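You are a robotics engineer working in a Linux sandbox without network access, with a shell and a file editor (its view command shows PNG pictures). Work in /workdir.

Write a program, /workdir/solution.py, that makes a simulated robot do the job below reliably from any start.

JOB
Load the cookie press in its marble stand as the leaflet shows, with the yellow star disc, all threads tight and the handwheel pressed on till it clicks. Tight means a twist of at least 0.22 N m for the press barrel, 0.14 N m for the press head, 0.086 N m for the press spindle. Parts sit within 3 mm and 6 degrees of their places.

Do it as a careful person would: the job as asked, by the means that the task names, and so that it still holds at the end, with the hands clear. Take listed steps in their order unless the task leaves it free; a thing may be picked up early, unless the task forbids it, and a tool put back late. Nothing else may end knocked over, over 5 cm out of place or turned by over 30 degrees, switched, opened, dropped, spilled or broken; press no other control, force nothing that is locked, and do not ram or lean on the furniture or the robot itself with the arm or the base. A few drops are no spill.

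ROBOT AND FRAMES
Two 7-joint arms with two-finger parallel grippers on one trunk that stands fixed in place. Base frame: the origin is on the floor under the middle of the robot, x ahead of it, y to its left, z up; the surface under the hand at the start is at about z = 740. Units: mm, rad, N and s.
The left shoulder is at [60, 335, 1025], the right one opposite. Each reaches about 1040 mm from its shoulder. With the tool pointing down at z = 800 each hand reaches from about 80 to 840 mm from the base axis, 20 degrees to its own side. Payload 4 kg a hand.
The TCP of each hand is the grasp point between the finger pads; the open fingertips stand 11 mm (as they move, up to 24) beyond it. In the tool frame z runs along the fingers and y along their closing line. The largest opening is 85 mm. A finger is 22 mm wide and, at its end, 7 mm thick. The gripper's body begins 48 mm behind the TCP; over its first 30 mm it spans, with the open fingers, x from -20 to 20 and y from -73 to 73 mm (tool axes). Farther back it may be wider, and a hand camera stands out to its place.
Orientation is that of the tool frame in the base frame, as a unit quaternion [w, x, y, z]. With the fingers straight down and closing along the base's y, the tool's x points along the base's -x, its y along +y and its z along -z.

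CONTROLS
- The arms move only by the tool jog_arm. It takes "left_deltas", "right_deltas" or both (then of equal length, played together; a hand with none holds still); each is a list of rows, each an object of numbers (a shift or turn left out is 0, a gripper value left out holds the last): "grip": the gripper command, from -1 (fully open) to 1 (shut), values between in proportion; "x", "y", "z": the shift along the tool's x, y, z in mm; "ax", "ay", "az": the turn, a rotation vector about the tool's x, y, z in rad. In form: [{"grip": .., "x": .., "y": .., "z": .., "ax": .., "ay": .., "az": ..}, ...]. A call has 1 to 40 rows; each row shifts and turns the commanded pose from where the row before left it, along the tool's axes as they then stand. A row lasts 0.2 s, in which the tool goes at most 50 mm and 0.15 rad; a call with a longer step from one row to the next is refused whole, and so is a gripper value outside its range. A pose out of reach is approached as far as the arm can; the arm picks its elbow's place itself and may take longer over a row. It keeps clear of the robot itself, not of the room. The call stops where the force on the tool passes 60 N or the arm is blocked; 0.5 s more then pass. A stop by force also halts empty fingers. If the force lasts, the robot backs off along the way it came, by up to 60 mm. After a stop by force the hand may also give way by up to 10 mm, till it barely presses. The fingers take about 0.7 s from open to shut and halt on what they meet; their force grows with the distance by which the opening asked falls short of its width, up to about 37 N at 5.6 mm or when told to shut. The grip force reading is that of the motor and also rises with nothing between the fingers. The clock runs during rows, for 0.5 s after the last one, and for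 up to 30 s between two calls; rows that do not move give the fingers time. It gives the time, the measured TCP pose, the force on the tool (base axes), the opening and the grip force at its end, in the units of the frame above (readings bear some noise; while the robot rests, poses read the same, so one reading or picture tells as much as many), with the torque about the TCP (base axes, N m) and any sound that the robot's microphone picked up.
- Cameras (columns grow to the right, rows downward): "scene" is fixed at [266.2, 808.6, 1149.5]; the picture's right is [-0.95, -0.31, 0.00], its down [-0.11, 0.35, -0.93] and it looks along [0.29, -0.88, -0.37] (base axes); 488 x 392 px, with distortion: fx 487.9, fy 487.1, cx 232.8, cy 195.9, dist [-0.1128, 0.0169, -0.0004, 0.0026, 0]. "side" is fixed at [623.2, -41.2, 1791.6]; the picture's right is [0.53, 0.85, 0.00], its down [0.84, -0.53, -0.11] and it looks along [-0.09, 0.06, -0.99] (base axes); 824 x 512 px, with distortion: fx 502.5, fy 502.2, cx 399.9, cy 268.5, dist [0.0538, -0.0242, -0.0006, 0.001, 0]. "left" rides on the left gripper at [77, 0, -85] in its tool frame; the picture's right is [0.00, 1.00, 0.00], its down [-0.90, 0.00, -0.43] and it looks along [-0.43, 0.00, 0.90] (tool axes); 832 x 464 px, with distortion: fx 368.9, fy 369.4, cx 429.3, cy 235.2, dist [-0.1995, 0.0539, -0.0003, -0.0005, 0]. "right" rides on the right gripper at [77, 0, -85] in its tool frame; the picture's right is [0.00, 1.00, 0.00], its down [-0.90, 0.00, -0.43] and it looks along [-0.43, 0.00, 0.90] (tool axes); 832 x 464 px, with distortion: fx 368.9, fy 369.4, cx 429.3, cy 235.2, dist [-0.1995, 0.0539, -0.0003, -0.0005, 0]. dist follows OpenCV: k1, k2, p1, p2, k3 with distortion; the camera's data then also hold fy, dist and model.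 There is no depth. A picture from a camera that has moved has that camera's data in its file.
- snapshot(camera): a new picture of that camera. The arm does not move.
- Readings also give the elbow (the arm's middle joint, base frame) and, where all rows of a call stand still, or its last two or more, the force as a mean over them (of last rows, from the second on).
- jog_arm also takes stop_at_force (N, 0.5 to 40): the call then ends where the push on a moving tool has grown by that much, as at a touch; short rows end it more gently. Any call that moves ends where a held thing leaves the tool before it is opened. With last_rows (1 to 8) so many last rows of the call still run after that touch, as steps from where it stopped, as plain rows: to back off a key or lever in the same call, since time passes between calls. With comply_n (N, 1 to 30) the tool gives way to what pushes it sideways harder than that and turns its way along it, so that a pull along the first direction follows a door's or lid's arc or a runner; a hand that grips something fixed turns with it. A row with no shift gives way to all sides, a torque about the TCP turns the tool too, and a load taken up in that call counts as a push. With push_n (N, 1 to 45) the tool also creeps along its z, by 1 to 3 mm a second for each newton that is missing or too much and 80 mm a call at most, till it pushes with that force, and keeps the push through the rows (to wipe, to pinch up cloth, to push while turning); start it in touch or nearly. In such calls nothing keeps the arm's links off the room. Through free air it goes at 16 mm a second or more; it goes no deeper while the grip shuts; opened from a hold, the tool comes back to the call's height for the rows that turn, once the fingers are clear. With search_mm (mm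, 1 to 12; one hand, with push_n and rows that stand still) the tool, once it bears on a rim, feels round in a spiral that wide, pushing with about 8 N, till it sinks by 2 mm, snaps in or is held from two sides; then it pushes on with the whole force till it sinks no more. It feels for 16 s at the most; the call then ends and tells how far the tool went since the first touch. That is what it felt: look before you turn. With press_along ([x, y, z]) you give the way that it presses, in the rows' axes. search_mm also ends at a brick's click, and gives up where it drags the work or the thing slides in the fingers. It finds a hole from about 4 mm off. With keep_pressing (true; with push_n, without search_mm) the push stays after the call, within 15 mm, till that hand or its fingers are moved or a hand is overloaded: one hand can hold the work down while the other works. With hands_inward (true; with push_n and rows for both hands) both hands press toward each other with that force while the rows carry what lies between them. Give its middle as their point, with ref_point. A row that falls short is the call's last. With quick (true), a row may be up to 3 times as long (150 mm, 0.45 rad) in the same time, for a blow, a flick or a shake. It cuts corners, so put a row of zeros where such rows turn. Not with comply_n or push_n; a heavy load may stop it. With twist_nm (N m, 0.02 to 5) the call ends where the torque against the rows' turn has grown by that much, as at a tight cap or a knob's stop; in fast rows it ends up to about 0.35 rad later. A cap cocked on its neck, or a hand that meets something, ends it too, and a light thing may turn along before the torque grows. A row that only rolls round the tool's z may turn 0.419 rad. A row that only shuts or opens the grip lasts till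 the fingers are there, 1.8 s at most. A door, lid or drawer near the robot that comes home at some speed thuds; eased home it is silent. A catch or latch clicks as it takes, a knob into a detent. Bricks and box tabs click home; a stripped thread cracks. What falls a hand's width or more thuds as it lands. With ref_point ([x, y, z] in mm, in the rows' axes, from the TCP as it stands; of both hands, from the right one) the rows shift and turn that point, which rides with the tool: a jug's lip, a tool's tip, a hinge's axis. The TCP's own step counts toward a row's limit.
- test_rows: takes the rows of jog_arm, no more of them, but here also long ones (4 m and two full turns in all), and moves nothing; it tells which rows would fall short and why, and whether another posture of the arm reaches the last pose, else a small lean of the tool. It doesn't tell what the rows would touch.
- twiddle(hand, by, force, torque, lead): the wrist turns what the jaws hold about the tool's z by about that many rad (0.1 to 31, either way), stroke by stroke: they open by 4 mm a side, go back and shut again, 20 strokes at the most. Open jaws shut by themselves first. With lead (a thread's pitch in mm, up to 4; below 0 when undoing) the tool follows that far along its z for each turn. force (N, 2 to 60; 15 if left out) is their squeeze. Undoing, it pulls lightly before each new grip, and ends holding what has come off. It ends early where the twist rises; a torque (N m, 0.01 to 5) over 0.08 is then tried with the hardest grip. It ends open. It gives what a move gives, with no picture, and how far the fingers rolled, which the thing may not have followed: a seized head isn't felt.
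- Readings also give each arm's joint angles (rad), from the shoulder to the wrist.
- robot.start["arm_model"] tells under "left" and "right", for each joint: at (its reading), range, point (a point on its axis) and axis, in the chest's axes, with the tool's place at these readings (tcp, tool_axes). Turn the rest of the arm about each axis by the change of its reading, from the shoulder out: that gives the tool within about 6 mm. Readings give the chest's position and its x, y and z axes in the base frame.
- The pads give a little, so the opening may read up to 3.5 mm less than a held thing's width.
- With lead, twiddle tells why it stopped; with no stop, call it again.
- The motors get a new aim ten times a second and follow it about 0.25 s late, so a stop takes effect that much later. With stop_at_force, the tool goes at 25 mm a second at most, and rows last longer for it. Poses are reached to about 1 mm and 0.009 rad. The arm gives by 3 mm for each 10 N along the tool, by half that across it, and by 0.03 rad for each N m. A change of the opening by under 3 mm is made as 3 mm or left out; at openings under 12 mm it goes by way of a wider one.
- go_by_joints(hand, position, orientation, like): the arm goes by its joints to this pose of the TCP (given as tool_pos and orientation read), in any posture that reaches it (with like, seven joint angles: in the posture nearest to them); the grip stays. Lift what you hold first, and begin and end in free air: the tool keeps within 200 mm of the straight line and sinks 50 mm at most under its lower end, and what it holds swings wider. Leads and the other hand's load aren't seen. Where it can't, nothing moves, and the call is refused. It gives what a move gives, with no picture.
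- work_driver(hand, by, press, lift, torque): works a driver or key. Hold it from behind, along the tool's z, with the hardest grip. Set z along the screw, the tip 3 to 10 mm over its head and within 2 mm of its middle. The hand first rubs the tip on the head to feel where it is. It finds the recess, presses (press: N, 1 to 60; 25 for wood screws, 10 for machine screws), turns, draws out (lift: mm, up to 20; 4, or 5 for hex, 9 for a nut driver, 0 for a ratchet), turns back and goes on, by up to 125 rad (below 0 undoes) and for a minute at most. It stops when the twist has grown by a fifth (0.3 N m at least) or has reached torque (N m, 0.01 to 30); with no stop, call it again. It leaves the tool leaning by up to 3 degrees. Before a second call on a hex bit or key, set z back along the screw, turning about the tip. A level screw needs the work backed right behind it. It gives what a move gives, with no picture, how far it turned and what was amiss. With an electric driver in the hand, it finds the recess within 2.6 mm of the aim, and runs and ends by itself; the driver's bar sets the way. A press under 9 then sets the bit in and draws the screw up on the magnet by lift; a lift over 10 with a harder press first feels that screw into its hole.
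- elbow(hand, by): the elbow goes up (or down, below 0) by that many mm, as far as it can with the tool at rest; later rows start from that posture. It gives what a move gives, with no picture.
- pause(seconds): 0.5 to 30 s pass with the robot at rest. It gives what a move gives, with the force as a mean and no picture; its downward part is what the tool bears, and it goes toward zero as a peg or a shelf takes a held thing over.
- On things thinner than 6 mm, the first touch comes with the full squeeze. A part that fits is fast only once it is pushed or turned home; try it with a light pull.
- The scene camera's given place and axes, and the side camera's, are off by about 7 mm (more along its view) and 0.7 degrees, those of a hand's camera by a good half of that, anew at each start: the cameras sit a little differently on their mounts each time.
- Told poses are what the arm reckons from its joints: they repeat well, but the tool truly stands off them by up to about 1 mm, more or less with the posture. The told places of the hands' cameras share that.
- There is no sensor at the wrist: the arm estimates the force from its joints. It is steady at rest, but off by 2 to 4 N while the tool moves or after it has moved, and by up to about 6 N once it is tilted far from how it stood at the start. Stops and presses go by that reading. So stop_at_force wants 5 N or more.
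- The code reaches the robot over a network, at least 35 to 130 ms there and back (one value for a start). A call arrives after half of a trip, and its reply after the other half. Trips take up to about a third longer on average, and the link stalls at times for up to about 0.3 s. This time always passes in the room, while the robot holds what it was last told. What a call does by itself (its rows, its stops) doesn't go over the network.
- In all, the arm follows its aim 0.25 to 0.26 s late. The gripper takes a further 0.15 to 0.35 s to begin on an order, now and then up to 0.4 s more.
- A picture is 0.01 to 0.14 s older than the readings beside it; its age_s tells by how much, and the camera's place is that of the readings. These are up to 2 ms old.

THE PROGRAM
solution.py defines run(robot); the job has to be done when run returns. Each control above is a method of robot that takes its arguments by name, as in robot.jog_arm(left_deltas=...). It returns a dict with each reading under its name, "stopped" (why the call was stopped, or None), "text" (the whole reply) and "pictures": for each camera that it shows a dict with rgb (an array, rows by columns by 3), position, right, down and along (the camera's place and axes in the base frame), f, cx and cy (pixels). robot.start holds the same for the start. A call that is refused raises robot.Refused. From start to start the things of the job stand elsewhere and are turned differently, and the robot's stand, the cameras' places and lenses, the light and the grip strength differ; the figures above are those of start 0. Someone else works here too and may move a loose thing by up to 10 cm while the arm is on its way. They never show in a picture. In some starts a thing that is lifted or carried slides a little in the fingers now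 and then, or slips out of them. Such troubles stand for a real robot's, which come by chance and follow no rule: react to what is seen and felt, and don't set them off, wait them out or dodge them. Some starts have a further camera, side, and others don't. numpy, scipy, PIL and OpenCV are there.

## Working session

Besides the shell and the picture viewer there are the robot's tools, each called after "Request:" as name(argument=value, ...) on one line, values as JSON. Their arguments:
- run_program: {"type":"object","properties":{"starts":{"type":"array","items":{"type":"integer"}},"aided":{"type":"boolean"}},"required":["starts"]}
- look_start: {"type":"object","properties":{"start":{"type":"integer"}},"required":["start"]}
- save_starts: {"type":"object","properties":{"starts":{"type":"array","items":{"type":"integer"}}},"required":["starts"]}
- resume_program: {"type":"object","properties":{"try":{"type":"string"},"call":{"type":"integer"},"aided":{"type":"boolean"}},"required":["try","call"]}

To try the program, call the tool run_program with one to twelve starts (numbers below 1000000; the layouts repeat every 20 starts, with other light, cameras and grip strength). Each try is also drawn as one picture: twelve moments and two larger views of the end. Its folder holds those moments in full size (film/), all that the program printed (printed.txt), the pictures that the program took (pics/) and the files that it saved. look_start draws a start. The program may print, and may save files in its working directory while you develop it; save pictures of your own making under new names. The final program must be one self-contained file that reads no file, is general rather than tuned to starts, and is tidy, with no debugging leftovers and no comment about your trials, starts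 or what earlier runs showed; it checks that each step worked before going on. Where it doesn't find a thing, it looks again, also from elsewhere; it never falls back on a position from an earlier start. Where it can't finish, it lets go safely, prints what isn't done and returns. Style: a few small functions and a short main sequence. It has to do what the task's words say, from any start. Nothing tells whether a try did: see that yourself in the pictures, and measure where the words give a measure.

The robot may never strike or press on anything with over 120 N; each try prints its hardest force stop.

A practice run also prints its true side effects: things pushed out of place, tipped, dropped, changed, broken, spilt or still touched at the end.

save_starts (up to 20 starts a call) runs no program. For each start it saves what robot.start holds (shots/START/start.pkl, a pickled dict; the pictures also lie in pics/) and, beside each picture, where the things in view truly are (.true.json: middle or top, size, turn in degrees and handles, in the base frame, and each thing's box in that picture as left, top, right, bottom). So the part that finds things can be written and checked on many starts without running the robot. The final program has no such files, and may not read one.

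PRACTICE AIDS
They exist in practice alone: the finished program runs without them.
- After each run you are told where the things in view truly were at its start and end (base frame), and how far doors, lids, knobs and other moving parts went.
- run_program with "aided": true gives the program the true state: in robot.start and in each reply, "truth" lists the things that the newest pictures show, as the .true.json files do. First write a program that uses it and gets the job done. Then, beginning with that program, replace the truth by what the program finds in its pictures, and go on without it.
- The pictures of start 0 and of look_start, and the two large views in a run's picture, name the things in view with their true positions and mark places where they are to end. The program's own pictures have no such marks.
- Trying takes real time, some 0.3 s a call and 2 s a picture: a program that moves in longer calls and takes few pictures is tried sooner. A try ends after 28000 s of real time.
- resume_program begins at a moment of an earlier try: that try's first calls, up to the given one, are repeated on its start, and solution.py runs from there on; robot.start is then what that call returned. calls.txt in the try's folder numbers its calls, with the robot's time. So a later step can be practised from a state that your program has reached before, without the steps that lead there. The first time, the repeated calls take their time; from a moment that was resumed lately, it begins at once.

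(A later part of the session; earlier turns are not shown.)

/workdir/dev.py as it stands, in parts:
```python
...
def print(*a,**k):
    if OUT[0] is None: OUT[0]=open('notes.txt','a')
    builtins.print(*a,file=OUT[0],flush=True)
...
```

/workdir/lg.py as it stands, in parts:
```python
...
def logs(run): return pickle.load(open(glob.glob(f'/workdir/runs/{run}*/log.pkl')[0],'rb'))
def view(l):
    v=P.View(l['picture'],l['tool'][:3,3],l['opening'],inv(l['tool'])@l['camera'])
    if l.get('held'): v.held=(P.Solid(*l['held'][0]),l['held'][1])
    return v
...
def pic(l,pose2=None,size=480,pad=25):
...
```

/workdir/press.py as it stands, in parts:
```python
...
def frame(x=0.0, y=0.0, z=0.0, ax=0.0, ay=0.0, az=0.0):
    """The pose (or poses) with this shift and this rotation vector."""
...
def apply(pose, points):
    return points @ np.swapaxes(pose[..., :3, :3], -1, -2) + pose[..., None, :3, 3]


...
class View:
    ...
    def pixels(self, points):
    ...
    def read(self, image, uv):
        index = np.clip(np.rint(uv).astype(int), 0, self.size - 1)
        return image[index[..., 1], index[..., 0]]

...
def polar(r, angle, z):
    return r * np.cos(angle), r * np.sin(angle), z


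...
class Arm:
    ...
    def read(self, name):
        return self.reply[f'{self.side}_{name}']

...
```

Request:
run_program(starts=[5,6,8,10,11,12,14,15,16,17,18,19], aided=true)

```text
start 5: the program ran to its end; ended at 690 s after 444 calls; force stops 0; side effects: none; picture: runs/022_start5/film.png
truly, at the start (base frame, mm): marble stand middle [581.0, -13.0, 756.0], turned -77.0 degrees; nose ring middle [535.0, 172.0, 756.0], turned -92.0 degrees; star disc middle [506.0, -285.0, 758.0], turned -88.0 degrees; cocoa dough middle [631.0, -281.0, 757.0], turned -88.0 degrees; vanilla dough middle [633.0, -361.0, 757.0], turned -88.0 degrees; cherry dough middle [628.0, -201.0, 757.0], turned -88.0 degrees; press piston middle [610.0, 169.0, 762.0], turned -92.0 degrees; press barrel middle [685.0, 166.0, 801.0], turned -92.0 degrees; press head middle [592.0, 245.0, 757.0], turned -92.0 degrees; press spindle middle [689.0, 301.0, 791.0], turned -92.0 degrees; press handwheel middle [535.0, 317.0, 758.0], turned -92.0 degrees; press tray middle [612.0, 239.0, 762.0], turned -92.0 degrees; flower disc middle [503.0, -205.0, 758.0], turned -88.0 degrees; dough tray middle [581.0, -282.0, 748.0], turned -88.0 degrees; diamond disc middle [509.0, -365.0, 758.0], turned -88.0 degrees
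truly, at the end (base frame, mm): marble stand middle [581.0, -13.0, 756.0], turned -77.0 degrees; nose ring middle [581.0, -13.0, 774.0], turned -79.0 degrees; star disc middle [581.0, -12.0, 772.0], turned -63.0 degrees; cocoa dough middle [580.0, -14.0, 787.0], turned -48.0 degrees; vanilla dough middle [580.0, -14.0, 813.0], turned -73.0 degrees; cherry dough middle [581.0, -13.0, 839.0], turned -63.0 degrees; press piston middle [581.0, -13.0, 870.0], turned -108.0 degrees; press barrel middle [581.0, -13.0, 831.0], turned -98.0 degrees; press head middle [581.0, -13.0, 892.0], turned -97.0 degrees; press spindle middle [581.0, -13.0, 935.0], turned -126.0 degrees; press handwheel middle [581.0, -13.0, 986.0], turned -124.0 degrees; diamond disc middle [509.0, -365.0, 758.0], turned -88.0 degrees; dough tray middle [581.0, -282.0, 748.0], turned -88.0 degrees; flower disc middle [503.0, -205.0, 758.0], turned -88.0 degrees; press tray middle [612.0, 239.0, 762.0], turned -92.0 degrees

start 6: the program ran to its end; ended at 797 s after 543 calls; force stops 0; side effects: none; picture: runs/022_start6/film.png
truly, at the start (base frame, mm): marble stand middle [705.0, 44.0, 756.0], turned 169.0 degrees; nose ring middle [549.0, 238.0, 756.0], turned -82.0 degrees; star disc middle [513.0, -213.0, 758.0], turned -86.0 degrees; cocoa dough middle [638.0, -205.0, 757.0], turned -86.0 degrees; vanilla dough middle [643.0, -284.0, 757.0], turned -86.0 degrees; cherry dough middle [633.0, -125.0, 757.0], turned -86.0 degrees; press piston middle [624.0, 249.0, 762.0], turned -82.0 degrees; press barrel middle [698.0, 260.0, 801.0], turned -82.0 degrees; press head middle [593.0, 320.0, 757.0], turned -82.0 degrees; press spindle middle [679.0, 393.0, 791.0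], turned -82.0 degrees; press handwheel middle [524.0, 381.0, 758.0], turned -82.0 degrees; press tray middle [614.0, 318.0, 762.0], turned -82.0 degrees; flower disc middle [508.0, -133.0, 758.0], turned -86.0 degrees; dough tray middle [588.0, -208.0, 748.0], turned -86.0 degrees; diamond disc middle [518.0, -293.0, 758.0], turned -86.0 degrees
truly, at the end (base frame, mm): marble stand middle [706.0, 44.0, 756.0], turned 169.0 degrees; nose ring middle [705.0, 44.0, 774.0], turned -73.0 degrees; star disc middle [705.0, 44.0, 772.0], turned -75.0 degrees; cocoa dough middle [706.0, 43.0, 787.0], turned -59.0 degrees; vanilla dough middle [706.0, 45.0, 813.0], turned -62.0 degrees; cherry dough middle [705.0, 45.0, 839.0], turned -86.0 degrees; press piston middle [706.0, 44.0, 870.0], turned -98.0 degrees; press barrel middle [705.0, 44.0, 831.0], turned -88.0 degrees; press head middle [705.0, 44.0, 892.0], turned -83.0 degrees; press spindle middle [705.0, 44.0, 935.0], turned -126.0 degrees; press handwheel middle [705.0, 44.0, 986.0], turned -117.0 degrees; diamond disc middle [518.0, -293.0, 758.0], turned -86.0 degrees; press tray middle [614.0, 318.0, 762.0], turned -82.0 degrees; dough tray middle [588.0, -208.0, 748.0], turned -86.0 degrees; flower disc middle [508.0, -133.0, 758.0], turned -86.0 degrees

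start 8: the program ran to its end; ended at 691 s after 429 calls; force stops 0; side effects: none; picture: runs/022_start8/film.png
truly, at the start (base frame, mm): marble stand middle [548.0, 44.0, 756.0], turned -82.0 degrees; nose ring middle [517.0, 235.0, 756.0], turned -76.0 degrees; star disc middle [453.0, -231.0, 758.0], turned -80.0 degrees; cocoa dough middle [577.0, -210.0, 757.0], turned -80.0 degrees; vanilla dough middle [590.0, -289.0, 757.0], turned -80.0 degrees; cherry dough middle [563.0, -131.0, 757.0], turned -80.0 degrees; press piston middle [590.0, 252.0, 762.0], turned -76.0 degrees; press barrel middle [663.0, 270.0, 801.0], turned -76.0 degrees; press head middle [553.0, 321.0, 757.0], turned -76.0 degrees; press spindle middle [631.0, 401.0, 791.0], turned -76.0 degrees; press handwheel middle [478.0, 374.0, 758.0], turned -76.0 degrees; flower disc middle [440.0, -152.0, 758.0], turned -80.0 degrees; dough tray middle [527.0, -219.0, 748.0], turned -80.0 degrees; press tray middle [573.0, 320.0, 762.0], turned -76.0 degrees; diamond disc middle [467.0, -310.0, 758.0], turned -80.0 degrees
truly, at the end (base frame, mm): marble stand middle [548.0, 44.0, 756.0], turned -82.0 degrees; nose ring middle [548.0, 44.0, 774.0], turned -84.0 degrees; star disc middle [549.0, 44.0, 772.0], turned -58.0 degrees; cocoa dough middle [549.0, 44.0, 787.0], turned -41.0 degrees; vanilla dough middle [549.0, 42.0, 813.0], turned -62.0 degrees; cherry dough middle [549.0, 44.0, 839.0], turned -66.0 degrees; press piston middle [549.0, 44.0, 870.0], turned -94.0 degrees; press barrel middle [548.0, 44.0, 831.0], turned -89.0 degrees; press head middle [548.0, 44.0, 892.0], turned -83.0 degrees; press spindle middle [548.0, 44.0, 935.0], turned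 -117.0 degrees; press handwheel middle [548.0, 44.0, 986.0], turned -113.0 degrees; diamond disc middle [467.0, -310.0, 758.0], turned -80.0 degrees; press tray middle [573.0, 320.0, 762.0], turned -76.0 degrees; dough tray middle [527.0, -219.0, 748.0], turned -80.0 degrees; flower disc middle [440.0, -152.0, 758.0], turned -80.0 degrees

start 10: the program ran to its end; ended at 695 s after 431 calls; force stops 0; side effects: none; picture: runs/022_start10/film.png
truly, at the start (base frame, mm): marble stand middle [562.0, -16.0, 756.0], turned -12.0 degrees; nose ring middle [492.0, 206.0, 756.0], turned -106.0 degrees; star disc middle [477.0, -277.0, 758.0], turned -97.0 degrees; cocoa dough middle [602.0, -291.0, 757.0], turned -97.0 degrees; vanilla dough middle [592.0, -371.0, 757.0], turned -97.0 degrees; cherry dough middle [611.0, -212.0, 757.0], turned -97.0 degrees; press piston middle [564.0, 185.0, 762.0], turned -106.0 degrees; press barrel middle [636.0, 164.0, 801.0], turned -106.0 degrees; press head middle [566.0, 263.0, 757.0], turned -106.0 degrees; press spindle middle [674.0, 293.0, 791.0], turned -106.0 degrees; press handwheel middle [529.0, 347.0, 758.0], turned -106.0 degrees; flower disc middle [487.0, -197.0, 758.0], turned -97.0 degrees; press tray middle [584.0, 252.0, 762.0], turned -106.0 degrees; dough tray middle [552.0, -285.0, 748.0], turned -97.0 degrees; diamond disc middle [468.0, -356.0, 758.0], turned -97.0 degrees
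truly, at the end (base frame, mm): marble stand middle [560.0, -16.0, 756.0], turned -12.0 degrees; nose ring middle [560.0, -16.0, 774.0], turned -134.0 degrees; star disc middle [560.0, -15.0, 772.0], turned -74.0 degrees; cocoa dough middle [559.0, -16.0, 787.0], turned -67.0 degrees; vanilla dough middle [559.0, -16.0, 813.0], turned -44.0 degrees; press piston middle [560.0, -16.0, 870.0], turned -128.0 degrees; press barrel middle [560.0, -16.0, 831.0], turned -112.0 degrees; press head middle [560.0, -16.0, 892.0], turned -113.0 degrees; press spindle middle [560.0, -16.0, 935.0], turned -141.0 degrees; press handwheel middle [560.0, -16.0, 986.0], turned -143.0 degrees; diamond disc middle [468.0, -356.0, 758.0], turned -97.0 degrees; dough tray middle [552.0, -285.0, 748.0], turned -97.0 degrees; flower disc middle [487.0, -197.0, 758.0], turned -97.0 degrees; press tray middle [584.0, 252.0, 762.0], turned -106.0 degrees

start 11: the program ran to its end; ended at 718 s after 444 calls; force stops 0; side effects: none; picture: runs/022_start11/film.png
truly, at the start (base frame, mm): marble stand middle [631.0, 59.0, 756.0], turned -94.0 degrees; nose ring middle [610.0, 226.0, 756.0], turned -81.0 degrees; star disc middle [570.0, -255.0, 758.0], turned -79.0 degrees; cocoa dough middle [692.0, -231.0, 757.0], turned -79.0 degrees; vanilla dough middle [707.0, -310.0, 757.0], turned -79.0 degrees; cherry dough middle [677.0, -153.0, 757.0], turned -79.0 degrees; press piston middle [684.0, 238.0, 762.0], turned -81.0 degrees; press barrel middle [758.0, 249.0, 801.0], turned -81.0 degrees; press head middle [653.0, 309.0, 757.0], turned -81.0 degrees; press spindle middle [738.0, 382.0, 791.0], turned -81.0 degrees; press handwheel middle [583.0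, 369.0, 758.0], turned -81.0 degrees; press tray middle [674.0, 307.0, 762.0], turned -81.0 degrees; flower disc middle [555.0, -176.0, 758.0], turned -79.0 degrees; dough tray middle [643.0, -241.0, 748.0], turned -79.0 degrees; diamond disc middle [584.0, -333.0, 758.0], turned -79.0 degrees
truly, at the end (base frame, mm): marble stand middle [631.0, 59.0, 756.0], turned -94.0 degrees; nose ring middle [631.0, 59.0, 774.0], turned -96.0 degrees; star disc middle [631.0, 59.0, 772.0], turned -55.0 degrees; cocoa dough middle [631.0, 60.0, 787.0], turned -68.0 degrees; vanilla dough middle [631.0, 60.0, 813.0], turned -64.0 degrees; cherry dough middle [631.0, 58.0, 839.0], turned -53.0 degrees; press piston middle [631.0, 59.0, 870.0], turned -98.0 degrees; press barrel middle [631.0, 59.0, 831.0], turned -90.0 degrees; press head middle [631.0, 59.0, 892.0], turned -86.0 degrees; press spindle middle [631.0, 59.0, 935.0], turned -137.0 degrees; press handwheel middle [631.0, 59.0, 986.0], turned -111.0 degrees; diamond disc middle [584.0, -333.0, 758.0], turned -79.0 degrees; flower disc middle [555.0, -176.0, 758.0], turned -79.0 degrees; dough tray middle [643.0, -241.0, 748.0], turned -79.0 degrees; press tray middle [674.0, 307.0, 762.0], turned -81.0 degrees

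start 12: the program ran to its end; ended at 681 s after 430 calls; force stops 0; side effects: none; picture: runs/022_start12/film.png
truly, at the start (base frame, mm): marble stand middle [603.0, 17.0, 756.0], turned -89.0 degrees; nose ring middle [544.0, 207.0, 756.0], turned -72.0 degrees; star disc middle [536.0, -259.0, 758.0], turned -82.0 degrees; cocoa dough middle [660.0, -241.0, 757.0], turned -82.0 degrees; vanilla dough middle [672.0, -320.0, 757.0], turned -82.0 degrees; cherry dough middle [648.0, -162.0, 757.0], turned -82.0 degrees; press piston middle [615.0, 230.0, 762.0], turned -72.0 degrees; press barrel middle [687.0, 253.0, 801.0], turned -72.0 degrees; press head middle [573.0, 295.0, 757.0], turned -72.0 degrees; press spindle middle [645.0, 381.0, 791.0], turned -72.0 degrees; press handwheel middle [495.0, 343.0, 758.0], turned -72.0 degrees; flower disc middle [525.0, -180.0, 758.0], turned -82.0 degrees; press tray middle [594.0, 296.0, 762.0], turned -72.0 degrees; dough tray middle [611.0, -248.0, 748.0], turned -82.0 degrees; diamond disc middle [548.0, -338.0, 758.0], turned -82.0 degrees
truly, at the end (base frame, mm): marble stand middle [603.0, 17.0, 756.0], turned -89.0 degrees; nose ring middle [603.0, 17.0, 774.0], turned -91.0 degrees; star disc middle [604.0, 17.0, 772.0], turned -56.0 degrees; cocoa dough middle [604.0, 18.0, 787.0], turned -58.0 degrees; vanilla dough middle [603.0, 18.0, 813.0], turned -57.0 degrees; cherry dough middle [604.0, 17.0, 839.0], turned -58.0 degrees; press piston middle [603.0, 18.0, 870.0], turned -94.0 degrees; press barrel middle [603.0, 17.0, 831.0], turned -81.0 degrees; press head middle [603.0, 17.0, 892.0], turned -74.0 degrees; press spindle middle [603.0, 17.0, 935.0], turned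 -111.0 degrees; press handwheel middle [603.0, 17.0, 986.0], turned -103.0 degrees; diamond disc middle [548.0, -338.0, 758.0], turned -82.0 degrees; press tray middle [594.0, 296.0, 762.0], turned -72.0 degrees; dough tray middle [611.0, -248.0, 748.0], turned -82.0 degrees; flower disc middle [525.0, -180.0, 758.0], turned -82.0 degrees

start 14: the program ran to its end; ended at 399 s after 289 calls; force stops 0; side effects: none; picture: runs/022_start14/film.png
truly, at the start (base frame, mm): marble stand middle [614.0, -16.0, 756.0], turned 164.0 degrees; nose ring middle [583.0, 225.0, 756.0], turned -103.0 degrees; star disc middle [553.0, -275.0, 758.0], turned -91.0 degrees; cocoa dough middle [678.0, -277.0, 757.0], turned -91.0 degrees; vanilla dough middle [676.0, -357.0, 757.0], turned -91.0 degrees; cherry dough middle [680.0, -197.0, 757.0], turned -91.0 degrees; press piston middle [656.0, 208.0, 762.0], turned -103.0 degrees; press barrel middle [730.0, 192.0, 801.0], turned -103.0 degrees; press head middle [653.0, 286.0, 757.0], turned -103.0 degrees; press spindle middle [759.0, 324.0, 791.0], turned -103.0 degrees; press handwheel middle [610.0, 368.0, 758.0], turned -103.0 degrees; press tray middle [672.0, 277.0, 762.0], turned -103.0 degrees; flower disc middle [555.0, -195.0, 758.0], turned -91.0 degrees; diamond disc middle [551.0, -355.0, 758.0], turned -91.0 degrees; dough tray middle [628.0, -276.0, 748.0], turned -91.0 degrees
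truly, at the end (base frame, mm): marble stand middle [614.0, -16.0, 756.0], turned 164.0 degrees; nose ring middle [614.0, -16.0, 774.0], turned -138.0 degrees; star disc middle [614.0, -16.0, 772.0], turned -70.0 degrees; cocoa dough middle [614.0, -15.0, 787.0], turned -50.0 degrees; vanilla dough middle [615.0, -15.0, 813.0], turned -65.0 degrees; cherry dough middle [680.0, -197.0, 757.0], turned -91.0 degrees; press piston middle [656.0, 208.0, 762.0], turned -103.0 degrees; press barrel middle [614.0, -16.0, 831.0], turned -104.0 degrees; press head middle [653.0, 286.0, 757.0], turned -103.0 degrees; press spindle middle [759.0, 324.0, 791.0], turned -103.0 degrees; press handwheel middle [610.0, 368.0, 758.0], turned -103.0 degrees; diamond disc middle [551.0, -355.0, 758.0], turned -91.0 degrees; dough tray middle [628.0, -276.0, 748.0], turned -91.0 degrees; flower disc middle [555.0, -195.0, 758.0], turned -91.0 degrees; press tray middle [672.0, 277.0, 762.0], turned -103.0 degrees
 394.4 [285] Stopped: the cherry dough is not to be seen. Not done: cherry dough, piston, head, spindle None

start 15: the program ran to its end; ended at 540 s after 404 calls; force stops 0; side effects: none; picture: runs/022_start15/film.png
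truly, at the start (base frame, mm): marble stand middle [665.0, 102.0, 756.0], turned -83.0 degrees; nose ring middle [574.0, 286.0, 756.0], turned -80.0 degrees; star disc middle [554.0, -144.0, 758.0], turned -95.0 degrees; cocoa dough middle [679.0, -154.0, 757.0], turned -95.0 degrees; vanilla dough middle [672.0, -234.0, 757.0], turned -95.0 degrees; cherry dough middle [685.0, -75.0, 757.0], turned -95.0 degrees; press piston middle [648.0, 300.0, 762.0], turned -80.0 degrees; press barrel middle [722.0, 313.0, 801.0], turned -80.0 degrees; press head middle [615.0, 370.0, 757.0], turned -80.0 degrees; press spindle middle [698.0, 446.0, 791.0], turned -80.0 degrees; press handwheel middle [543.0, 428.0, 758.0], turned -80.0 degrees; flower disc middle [561.0, -65.0, 758.0], turned -95.0 degrees; diamond disc middle [548.0, -224.0, 758.0], turned -95.0 degrees; dough tray middle [629.0, -150.0, 748.0], turned -95.0 degrees; press tray middle [636.0, 369.0, 762.0], turned -80.0 degrees
truly, at the end (base frame, mm): marble stand middle [665.0, 102.0, 756.0], turned -84.0 degrees; nose ring middle [665.0, 102.0, 774.0], turned -86.0 degrees; star disc middle [665.0, 102.0, 772.0], turned -84.0 degrees; cocoa dough middle [679.0, -154.0, 757.0], turned -95.0 degrees; vanilla dough middle [672.0, -234.0, 757.0], turned -95.0 degrees; cherry dough middle [685.0, -75.0, 757.0], turned -95.0 degrees; press piston middle [648.0, 300.0, 762.0], turned -80.0 degrees; press barrel middle [665.0, 102.0, 831.0], turned -86.0 degrees; press head middle [615.0, 370.0, 757.0], turned -80.0 degrees; press spindle middle [698.0, 446.0, 791.0], turned -80.0 degrees; press handwheel middle [543.0, 428.0, 758.0], turned -80.0 degrees; diamond disc middle [548.0, -224.0, 758.0],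 turned -95.0 degrees; press tray middle [636.0, 369.0, 762.0], turned -80.0 degrees; dough tray middle [629.0, -150.0, 748.0], turned -95.0 degrees; flower disc middle [561.0, -65.0, 758.0], turned -95.0 degrees
 206.8 [144] barrel: not home yet ([665.0, 102.0, 831.0], 'tilt', 0)
 239.6 [172] barrel: not home yet ([665.0, 102.0, 831.0], 'tilt', 0)
 273.9 [200] barrel: not home yet ([665.0, 102.0, 831.0], 'tilt', 0)
 307.6 [228] barrel: not home yet ([665.0, 102.0, 831.0], 'tilt', 0)
 340.7 [256] barrel: not home yet ([665.0, 102.0, 831.0], 'tilt', 0)
 373.7 [284] barrel: not home yet ([665.0, 102.0, 831.0], 'tilt', 0)
 408.0 [312] barrel: not home yet ([665.0, 102.0, 831.0], 'tilt', 0)
 443.6 [340] barrel: not home yet ([665.0, 102.0, 831.0], 'tilt', 0)
 476.9 [368] barrel: not home yet ([665.0, 102.0, 831.0], 'tilt', 0)
 509.9 [396] barrel: not home yet ([665.0, 102.0, 831.0], 'tilt', 0)
 512.1 [398] Stopped: the barrel could not be fitted. Not done: barrel, cocoa dough, vanilla dough, che None

start 16: the program ran to its end; ended at 857 s after 555 calls; force stops 0; side effects: none; picture: runs/022_start16/film.png
truly, at the start (base frame, mm): marble stand middle [687.0, -21.0, 756.0], turned -93.0 degrees; nose ring middle [579.0, 216.0, 756.0], turned -97.0 degrees; star disc middle [567.0, -286.0, 758.0], turned -85.0 degrees; cocoa dough middle [692.0, -275.0, 757.0], turned -85.0 degrees; vanilla dough middle [699.0, -355.0, 757.0], turned -85.0 degrees; cherry dough middle [685.0, -195.0, 757.0], turned -85.0 degrees; press piston middle [653.0, 207.0, 762.0], turned -97.0 degrees; press barrel middle [728.0, 197.0, 801.0], turned -97.0 degrees; press head middle [643.0, 284.0, 757.0], turned -97.0 degrees; press spindle middle [745.0,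 331.0, 791.0], turned -97.0 degrees; press handwheel middle [592.0, 361.0, 758.0], turned -97.0 degrees; flower disc middle [560.0, -207.0, 758.0], turned -85.0 degrees; press tray middle [662.0, 276.0, 762.0], turned -97.0 degrees; dough tray middle [642.0, -279.0, 748.0], turned -85.0 degrees; diamond disc middle [574.0, -366.0, 758.0], turned -85.0 degrees
truly, at the end (base frame, mm): marble stand middle [687.0, -21.0, 756.0], turned -93.0 degrees; nose ring middle [687.0, -21.0, 774.0], turned -95.0 degrees; star disc middle [687.0, -22.0, 772.0], turned -63.0 degrees; cocoa dough middle [688.0, -22.0, 787.0], turned -68.0 degrees; vanilla dough middle [687.0, -20.0, 813.0], turned -69.0 degrees; cherry dough middle [687.0, -22.0, 839.0], turned -66.0 degrees; press piston middle [687.0, -21.0, 870.0], turned -123.0 degrees; press barrel middle [687.0, -21.0, 831.0], turned -103.0 degrees; press head middle [687.0, -21.0, 892.0], turned -100.0 degrees; press spindle middle [687.0, -21.0, 935.0], turned -139.0 degrees; press handwheel middle [687.0, -21.0, 986.0], turned -128.0 degrees; diamond disc middle [574.0, -366.0, 758.0], turned -85.0 degrees; flower disc middle [560.0, -207.0, 758.0], turned -85.0 degrees; dough tray middle [642.0, -279.0, 748.0], turned -85.0 degrees; press tray middle [662.0, 276.0, 762.0], turned -97.0 degrees

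start 17: the program ran to its end; ended at 664 s after 427 calls; force stops 0; side effects: none; picture: runs/022_start17/film.png
truly, at the start (base frame, mm): marble stand middle [540.0, -63.0, 756.0], turned 76.0 degrees; nose ring middle [507.0, 118.0, 756.0], turned -91.0 degrees; star disc middle [452.0, -308.0, 758.0], turned -97.0 degrees; cocoa dough middle [576.0, -323.0, 757.0], turned -97.0 degrees; vanilla dough middle [566.0, -402.0, 757.0], turned -97.0 degrees; cherry dough middle [586.0, -243.0, 757.0], turned -97.0 degrees; press piston middle [582.0, 117.0, 762.0], turned -91.0 degrees; press barrel middle [657.0, 116.0, 801.0], turned -91.0 degrees; press head middle [563.0, 192.0, 757.0], turned -91.0 degrees; press spindle middle [658.0, 251.0, 791.0], turned -91.0 degrees; press handwheel middle [503.0, 263.0, 758.0], turned -91.0 degrees; press tray middle [583.0, 187.0, 762.0], turned -91.0 degrees; flower disc middle [462.0, -228.0, 758.0], turned -97.0 degrees; dough tray middle [527.0, -317.0, 748.0], turned -97.0 degrees; diamond disc middle [442.0, -387.0, 758.0], turned -97.0 degrees; leaflet middle [846.0, -1.0, 873.0], turned -88.0 degrees
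truly, at the end (base frame, mm): marble stand middle [540.0, -63.0, 756.0], turned 76.0 degrees; nose ring middle [540.0, -63.0, 774.0], turned -106.0 degrees; star disc middle [538.0, -63.0, 772.0], turned -74.0 degrees; cocoa dough middle [539.0, -62.0, 787.0], turned -63.0 degrees; vanilla dough middle [539.0, -62.0, 813.0], turned -65.0 degrees; cherry dough middle [540.0, -63.0, 839.0], turned -86.0 degrees; press piston middle [539.0, -63.0, 870.0], turned -104.0 degrees; press barrel middle [540.0, -63.0, 831.0], turned -99.0 degrees; press head middle [540.0, -63.0, 892.0], turned -97.0 degrees; press spindle middle [540.0, -63.0, 935.0], turned -121.0 degrees; press handwheel middle [540.0, -63.0, 986.0], turned -121.0 degrees; diamond disc middle [442.0, -387.0, 758.0], turned -97.0 degrees; dough tray middle [527.0, -317.0, 748.0], turned -97.0 degrees; flower disc middle [462.0, -228.0, 758.0], turned -97.0 degrees; press tray middle [583.0, 187.0, 762.0], turned -91.0 degrees

start 18: the program ran to its end; ended at 729 s after 471 calls; force stops 0; side effects: none; picture: runs/022_start18/film.png
truly, at the start (base frame, mm): marble stand middle [649.0, 25.0, 756.0], turned -97.0 degrees; nose ring middle [513.0, 198.0, 756.0], turned -77.0 degrees; star disc middle [493.0, -252.0, 758.0], turned -84.0 degrees; cocoa dough middle [617.0, -239.0, 757.0], turned -84.0 degrees; vanilla dough middle [626.0, -318.0, 757.0], turned -84.0 degrees; cherry dough middle [609.0, -159.0, 757.0], turned -84.0 degrees; press piston middle [586.0, 216.0, 762.0], turned -77.0 degrees; press barrel middle [659.0, 233.0, 801.0], turned -77.0 degrees; press head middle [549.0, 284.0, 757.0], turned -77.0 degrees; press spindle middle [628.0, 364.0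, 791.0], turned -77.0 degrees; press handwheel middle [475.0, 338.0, 758.0], turned -77.0 degrees; flower disc middle [485.0, -172.0, 758.0], turned -84.0 degrees; dough tray middle [568.0, -244.0, 748.0], turned -84.0 degrees; diamond disc middle [502.0, -331.0, 758.0], turned -84.0 degrees; press tray middle [570.0, 284.0, 762.0], turned -77.0 degrees; leaflet middle [861.0, 52.0, 873.0], turned -88.0 degrees
truly, at the end (base frame, mm): marble stand middle [647.0, 26.0, 756.0], turned -96.0 degrees; nose ring middle [647.0, 26.0, 774.0], turned -98.0 degrees; star disc middle [647.0, 26.0, 772.0], turned -63.0 degrees; cocoa dough middle [647.0, 27.0, 787.0], turned -50.0 degrees; vanilla dough middle [647.0, 27.0, 813.0], turned -70.0 degrees; cherry dough middle [647.0, 26.0, 839.0], turned -70.0 degrees; press piston middle [646.0, 26.0, 870.0], turned -92.0 degrees; press barrel middle [647.0, 26.0, 831.0], turned -81.0 degrees; press head middle [647.0, 26.0, 892.0], turned -78.0 degrees; press spindle middle [647.0, 26.0, 935.0], turned -122.0 degrees; press handwheel middle [647.0, 26.0, 986.0], turned -105.0 degrees; diamond disc middle [502.0, -331.0, 758.0], turned -84.0 degrees; press tray middle [570.0, 284.0, 762.0], turned -77.0 degrees; dough tray middle [568.0, -244.0, 748.0], turned -84.0 degrees; flower disc middle [485.0, -172.0, 758.0], turned -84.0 degrees

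start 19: the program ran to its end; ended at 438 s after 299 calls; force stops 0; side effects: none; picture: runs/022_start19/film.png
truly, at the start (base frame, mm): marble stand middle [581.0, 46.0, 756.0], turned -81.0 degrees; nose ring middle [463.0, 224.0, 756.0], turned -84.0 degrees; star disc middle [449.0, -208.0, 758.0], turned -84.0 degrees; cocoa dough middle [573.0, -196.0, 757.0], turned -84.0 degrees; vanilla dough middle [581.0, -275.0, 757.0], turned -84.0 degrees; cherry dough middle [565.0, -116.0, 757.0], turned -84.0 degrees; press piston middle [538.0, 232.0, 762.0], turned -84.0 degrees; press barrel middle [613.0, 239.0, 801.0], turned -84.0 degrees; press head middle [511.0, 305.0, 757.0], turned -84.0 degrees; press spindle middle [599.0, 374.0, 791.0], turned -84.0 degrees; press handwheel middle [444.0, 368.0, 758.0], turned -84.0 degrees; flower disc middle [441.0, -128.0, 758.0], turned -84.0 degrees; dough tray middle [523.0, -200.0, 748.0], turned -84.0 degrees; diamond disc middle [456.0, -287.0, 758.0], turned -84.0 degrees; press tray middle [531.0, 302.0, 762.0], turned -84.0 degrees; leaflet middle [842.0, -36.0, 873.0], turned -94.0 degrees
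truly, at the end (base frame, mm): marble stand middle [581.0, 46.0, 756.0], turned -81.0 degrees; nose ring middle [581.0, 46.0, 774.0], turned -82.0 degrees; star disc middle [581.0, 47.0, 772.0], turned -68.0 degrees; cocoa dough middle [581.0, 48.0, 787.0], turned -60.0 degrees; vanilla dough middle [581.0, 48.0, 813.0], turned -59.0 degrees; cherry dough middle [565.0, -116.0, 757.0], turned -84.0 degrees; press piston middle [538.0, 232.0, 762.0], turned -84.0 degrees; press barrel middle [581.0, 46.0, 831.0], turned -84.0 degrees; press head middle [511.0, 305.0, 757.0], turned -84.0 degrees; press spindle middle [599.0, 374.0, 791.0], turned -84.0 degrees; press handwheel middle [444.0, 368.0, 758.0], turned -84.0 degrees; diamond disc middle [456.0, -287.0, 758.0], turned -84.0 degrees; press tray middle [531.0, 302.0, 762.0], turned -84.0 degrees; dough tray middle [523.0, -200.0, 748.0], turned -84.0 degrees; flower disc middle [441.0, -128.0, 758.0], turned -84.0 degrees
 406.2 [293] Stopped: the cherry dough is not to be seen. Not done: cherry dough, piston, head, spindle None
```

```bash
cd /workdir && for s in 14 19; do grep -A1 "cherry" runs/022_start$s/notes.txt | grep -v '^--' | cut -c1-170 | head -24; done; grep "inspect barrel\|proof" runs/022_start15/notes.txt | head -8| cut -c1-170; for r in runs/022_*; do echo $r $(grep "inspect" $r/notes.txt | grep -v "dough\|disc" | awk '{print $4,$NF}' | tr '\n' ' ' | cut -c1-200); done; grep -h "held" runs/022_*/notes.txt | awk '{print $NF}' | sort -n | head -8
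```

```text
 281.3 [202] scan cherry dough 0 (679.7 -198.0 745.9 yaw -0.0) 0.78
 289.4 [207] hover cherry dough [0.56 0.45 0.00 | -0.00 -0.00 -0.00] [0.72, 0.47, 0.59] False 0.72
         TRUE [680.0, -197.0] [744.0, 770.0] yaw -91.0 tilt 0 stand ([614.0, -16.0], 164.0) est [ 680.2 -197.6  744. ]
 293.6 [211] scan cherry dough 1 (680.1 -197.8 744.9 yaw -0.0) 0.78
 300.4 [216] hover cherry dough [0.13 0.17 0.00 | -0.00 -0.00 -0.00] [0.71, 0.46, 0.58] False 0.71
         TRUE [680.0, -197.0] [744.0, 770.0] yaw -91.0 tilt 0 stand ([614.0, -16.0], 164.0) est [ 680.2 -197.6  744. ]
 305.1 [220] scan cherry dough 2 (679.4 -197.1 746.3 yaw -0.0) 0.71
 312.3 [225] hover cherry dough [0.74 -0.63 0.00 | -0.00 -0.00 -0.00] [0.71, 0.47, 0.57] False 0.71
         TRUE [680.0, -197.0] [744.0, 770.0] yaw -91.0 tilt 0 stand ([614.0, -16.0], 164.0) est [ 680.2 -197.7  744. ]
 317.6 [229] scan cherry dough 3 None 0.00
         TRUE [680.0, -197.0] [744.0, 770.0] yaw -91.0 tilt 0 stand ([614.0, -16.0], 164.0) est None
 321.4 [232] scan cherry dough 4 (680.0 -198.0 744.9 yaw -0.0) 0.76
 328.8 [237] hover cherry dough [0.30 0.39 0.00 | -0.00 -0.00 -0.00] [0.71, 0.47, 0.58] False 0.71
         TRUE [680.0, -197.0] [744.0, 770.0] yaw -91.0 tilt 0 stand ([614.0, -16.0], 164.0) est [ 680.3 -197.6  744. ]
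 334.4 [241] scan cherry dough 5 (681.0 -197.0 744.0 yaw -0.0) 0.00
         TRUE [680.0, -197.0] [744.0, 770.0] yaw -91.0 tilt 0 stand ([614.0, -16.0], 164.0) est None
 337.8 [244] scan cherry dough 0 (679.5 -198.0 746.0 yaw -0.0) 0.77
 345.7 [249] hover cherry dough [0.83 0.60 0.00 | -0.00 -0.00 -0.00] [0.71, 0.46, 0.56] False 0.71
         TRUE [680.0, -197.0] [744.0, 770.0] yaw -91.0 tilt 0 stand ([614.0, -16.0], 164.0) est [ 680.3 -197.4  744. ]
 350.5 [253] scan cherry dough 1 (679.9 -197.9 745.1 yaw -0.0) 0.79
 358.1 [258] hover cherry dough [0.52 0.36 0.00 | -0.00 -0.00 -0.00] [0.7, 0.45, 0.56] False 0.70
         TRUE [680.0, -197.0] [744.0, 770.0] yaw -91.0 tilt 0 stand ([614.0, -16.0], 164.0) est [ 680.4 -197.5  744. ]
 362.5 [262] scan cherry dough 2 (679.5 -197.4 745.5 yaw -0.0) 0.71
 369.8 [267] hover cherry dough [0.69 -0.17 0.00 | -0.00 -0.00 -0.00] [0.68, 0.48, 0.54] False 0.68
 270.8 [199] scan cherry dough 0 (564.8 -115.7 744.7 yaw -0.0) 0.79
 279.4 [204] hover cherry dough [0.41 0.38 -0.00 | 0.00 0.00 0.00] [0.66, 0.57, 0.57] False 0.66
         TRUE [565.0, -116.0] [744.0, 770.0] yaw -84.0 tilt 0 stand ([581.0, 46.0], -81.0) est [ 565.1 -115.3  744. ]
 284.6 [208] scan cherry dough 1 None 0.00
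         TRUE [565.0, -116.0] [744.0, 770.0] yaw -84.0 tilt 0 stand ([581.0, 46.0], -81.0) est None
 288.1 [211] scan cherry dough 2 (565.6 -115.3 743.5 yaw 0.0) 0.79
 295.9 [216] hover cherry dough [-0.43 0.27 -0.00 | 0.00 0.00 0.00] [0.66, 0.57, 0.58] False 0.66
         TRUE [565.0, -116.0] [744.0, 770.0] yaw -84.0 tilt 0 stand ([581.0, 46.0], -81.0) est [ 565.1 -115.1  744. ]
 300.3 [220] scan cherry dough 3 (564.9 -115.0 744.2 yaw 0.0) 0.78
 308.9 [225] hover cherry dough [-0.04 -0.48 -0.00 | 0.00 -0.00 0.00] [0.66, 0.55, 0.59] False 0.66
         TRUE [565.0, -116.0] [744.0, 770.0] yaw -84.0 tilt 0 stand ([581.0, 46.0], -81.0) est [ 564.9 -115.5  744. ]
 314.0 [229] scan cherry dough 4 (564.6 -116.3 744.7 yaw -0.0) 0.78
 321.5 [234] hover cherry dough [0.73 0.93 -0.00 | 0.00 0.00 0.00] [0.65, 0.56, 0.57] False 0.65
         TRUE [565.0, -116.0] [744.0, 770.0] yaw -84.0 tilt 0 stand ([581.0, 46.0], -81.0) est [ 565.1 -115.3  744. ]
 327.1 [238] scan cherry dough 5 (564.7 -115.6 744.3 yaw 0.0) 0.78
 335.6 [243] hover cherry dough [0.33 0.22 -0.00 | 0.00 0.00 0.00] [0.65, 0.55, 0.59] False 0.65
         TRUE [565.0, -116.0] [744.0, 770.0] yaw -84.0 tilt 0 stand ([581.0, 46.0], -81.0) est [ 565.  -115.3  744. ]
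 340.1 [247] scan cherry dough 0 (564.5 -115.8 745.6 yaw -0.0) 0.78
 347.7 [252] hover cherry dough [0.43 0.64 -0.00 | 0.00 0.00 0.00] [0.65, 0.53, 0.59] False 0.65
         TRUE [565.0, -116.0] [744.0, 770.0] yaw -84.0 tilt 0 stand ([581.0, 46.0], -81.0) est [ 564.8 -115.1  744. ]
 352.8 [256] scan cherry dough 1 None 0.00
         TRUE [565.0, -116.0] [744.0, 770.0] yaw -84.0 tilt 0 stand ([581.0, 46.0], -81.0) est None
 355.6 [259] scan cherry dough 2 (565.3 -115.1 743.6 yaw 0.0) 0.80
 363.3 [264] hover cherry dough [-0.38 -0.07 -0.00 | 0.00 0.00 0.00] [0.66, 0.55, 0.57] False 0.66
 188.3 [127] proof barrel True True 0.00 0.28 0.22 44.40 47.20 [0.2, -0.5, 0.3]
 194.0 [132] proof barrel True True -1.15 -0.01 -0.03 44.40 47.60 [-0.8, -1.2, 0.4]
 199.6 [137] proof barrel True True -0.58 -0.03 -0.02 44.40 47.00 [-0.8, -2.4, 0.2]
 204.5 [142] inspect barrel [0.33 0.77 -4.70 | 0.40 0.57 0.00] False 0.62
 221.7 [155] proof barrel True True -0.23 -0.01 0.10 44.40 47.30 [-2.0, 0.8, 0.7]
 227.0 [160] proof barrel True True -0.11 0.05 0.12 44.40 46.80 [0.0, -2.1, -0.1]
 232.6 [165] proof barrel True True -0.11 0.00 0.01 44.40 46.80 [-1.3, -1.9, -0.3]
 237.4 [170] inspect barrel [-0.02 0.43 -4.99 | 0.20 0.72 0.00] False 0.63
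runs/022_start10 nose 0.64 barrel 0.73 piston 0.81 head 0.70 spindle 0.53 handwheel 0.72
runs/022_start11 nose 0.72 barrel 0.75 piston 0.84 head 0.75 spindle 0.56 handwheel 0.78
runs/022_start12 nose 0.60 barrel 0.69 piston 0.78 head 0.67 spindle 0.45 handwheel 0.67
runs/022_start14 nose 0.63 barrel 0.69
runs/022_start15 nose 0.54 barrel 0.62 barrel 0.63 barrel 0.61 barrel 0.61 barrel 0.62 barrel 0.60 barrel 0.61 barrel 0.60 barrel 0.59 barrel 0.59
runs/022_start16 nose 0.72 barrel 0.73 piston 0.63 head 0.75 spindle 0.49 handwheel 0.83
runs/022_start17 nose 0.66 barrel 0.70 piston 0.79 head 0.71 spindle 0.56 handwheel 0.77
runs/022_start18 nose 0.70 barrel 0.72 piston 0.77 head 0.71 spindle 0.53 handwheel 0.72
runs/022_start19 nose 0.61 barrel 0.67
runs/022_start5 nose 0.70 barrel 0.77 piston 0.84 head 0.75 spindle 0.68 handwheel 0.74
runs/022_start6 nose 0.65 barrel 0.70 piston 0.76 head 0.67 spindle 0.47 handwheel 0.73
runs/022_start8 nose 0.68 barrel 0.73 piston 0.83 head 0.74 spindle 0.58 handwheel 0.79
0.42
0.42
0.42
0.43
0.45
0.46
0.46
0.46
```

```bash
cd /workdir && python3 - <<'E'
import lg,dv,cv2,press as P,numpy as np
ims=[]
for r in('022_start14','022_start19'):
    L=[l for l in lg.logs(r) if 'cherry' in l['tag']]
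    for l in L[:2]:
        v=lg.view(l); t=l['truth'].get('cherry dough')
        if t:
            pose=P.frame(*t['centre'][:2],744); pr=np.array([P.polar(8,a,26) for a in range(6)])
            print(r,l['tag'],l['n'],v.read(v.hsv,v.pixels(P.apply(pose,pr))).round(2).tolist())
        ims.append(l['picture']['rgb'][:,:,::-1])
l=[l for l in lg.logs('022_start15') if l['tag']=='inspect barrel'][0]
p=lg.pic(l); o=np.zeros((464,832,3),np.uint8); p=p[:464]; o[:p.shape[0],:p.shape[1]]=p
ims+= [l['picture']['rgb'][:,:,::-1],o]
cv2.imwrite('tmp/a.png',np.vstack([np.hstack(ims[i:i+2]) for i in (0,2,4)]))
E
```

```text
022_start14 hover cherry dough 207 [[-19.940000534057617, 0.3799999952316284, 0.7300000190734863], [-19.270000457763672, 0.3700000047683716, 0.7599999904632568], [-19.899999618530273, 0.36000001430511475, 0.7900000214576721], [-18.8700008392334, 0.3700000047683716, 0.8100000023841858], [-19.420000076293945, 0.3700000047683716, 0.800000011920929], [-20.030000686645508, 0.3700000047683716, 0.7699999809265137]]
022_start14 hover cherry dough 216 [[-20.010000228881836, 0.3799999952316284, 0.7200000286102295], [-20.059999465942383, 0.3799999952316284, 0.75], [-19.15999984741211, 0.3700000047683716, 0.7900000214576721], [-19.489999771118164, 0.3700000047683716, 0.8100000023841858], [-18.690000534057617, 0.3700000047683716, 0.800000011920929], [-19.950000762939453, 0.3700000047683716, 0.7699999809265137]]
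022_start19 hover cherry dough 204 [[-13.109999656677246, 0.41999998688697815, 0.75], [-11.0600004196167, 0.4099999964237213, 0.8500000238418579], [-11.020000457763672, 0.38999998569488525, 0.8799999952316284], [-13.979999542236328, 0.38999998569488525, 0.7599999904632568], [-13.399999618530273, 0.38999998569488525, 0.7599999904632568], [-14.149999618530273, 0.3799999952316284, 0.7699999809265137]]
022_start19 scan cherry dough 208 [[-7.96999979019165, 0.41999998688697815, 1.5], [-5.610000133514404, 0.3799999952316284, 1.399999976158142], [-3.809999942779541, 0.36000001430511475, 1.340000033378601], [-8.100000381469727, 0.41999998688697815, 1.5], [-6.940000057220459, 0.4000000059604645, 1.5], [-6.699999809265137, 0.4000000059604645, 1.440000057220459]]
```

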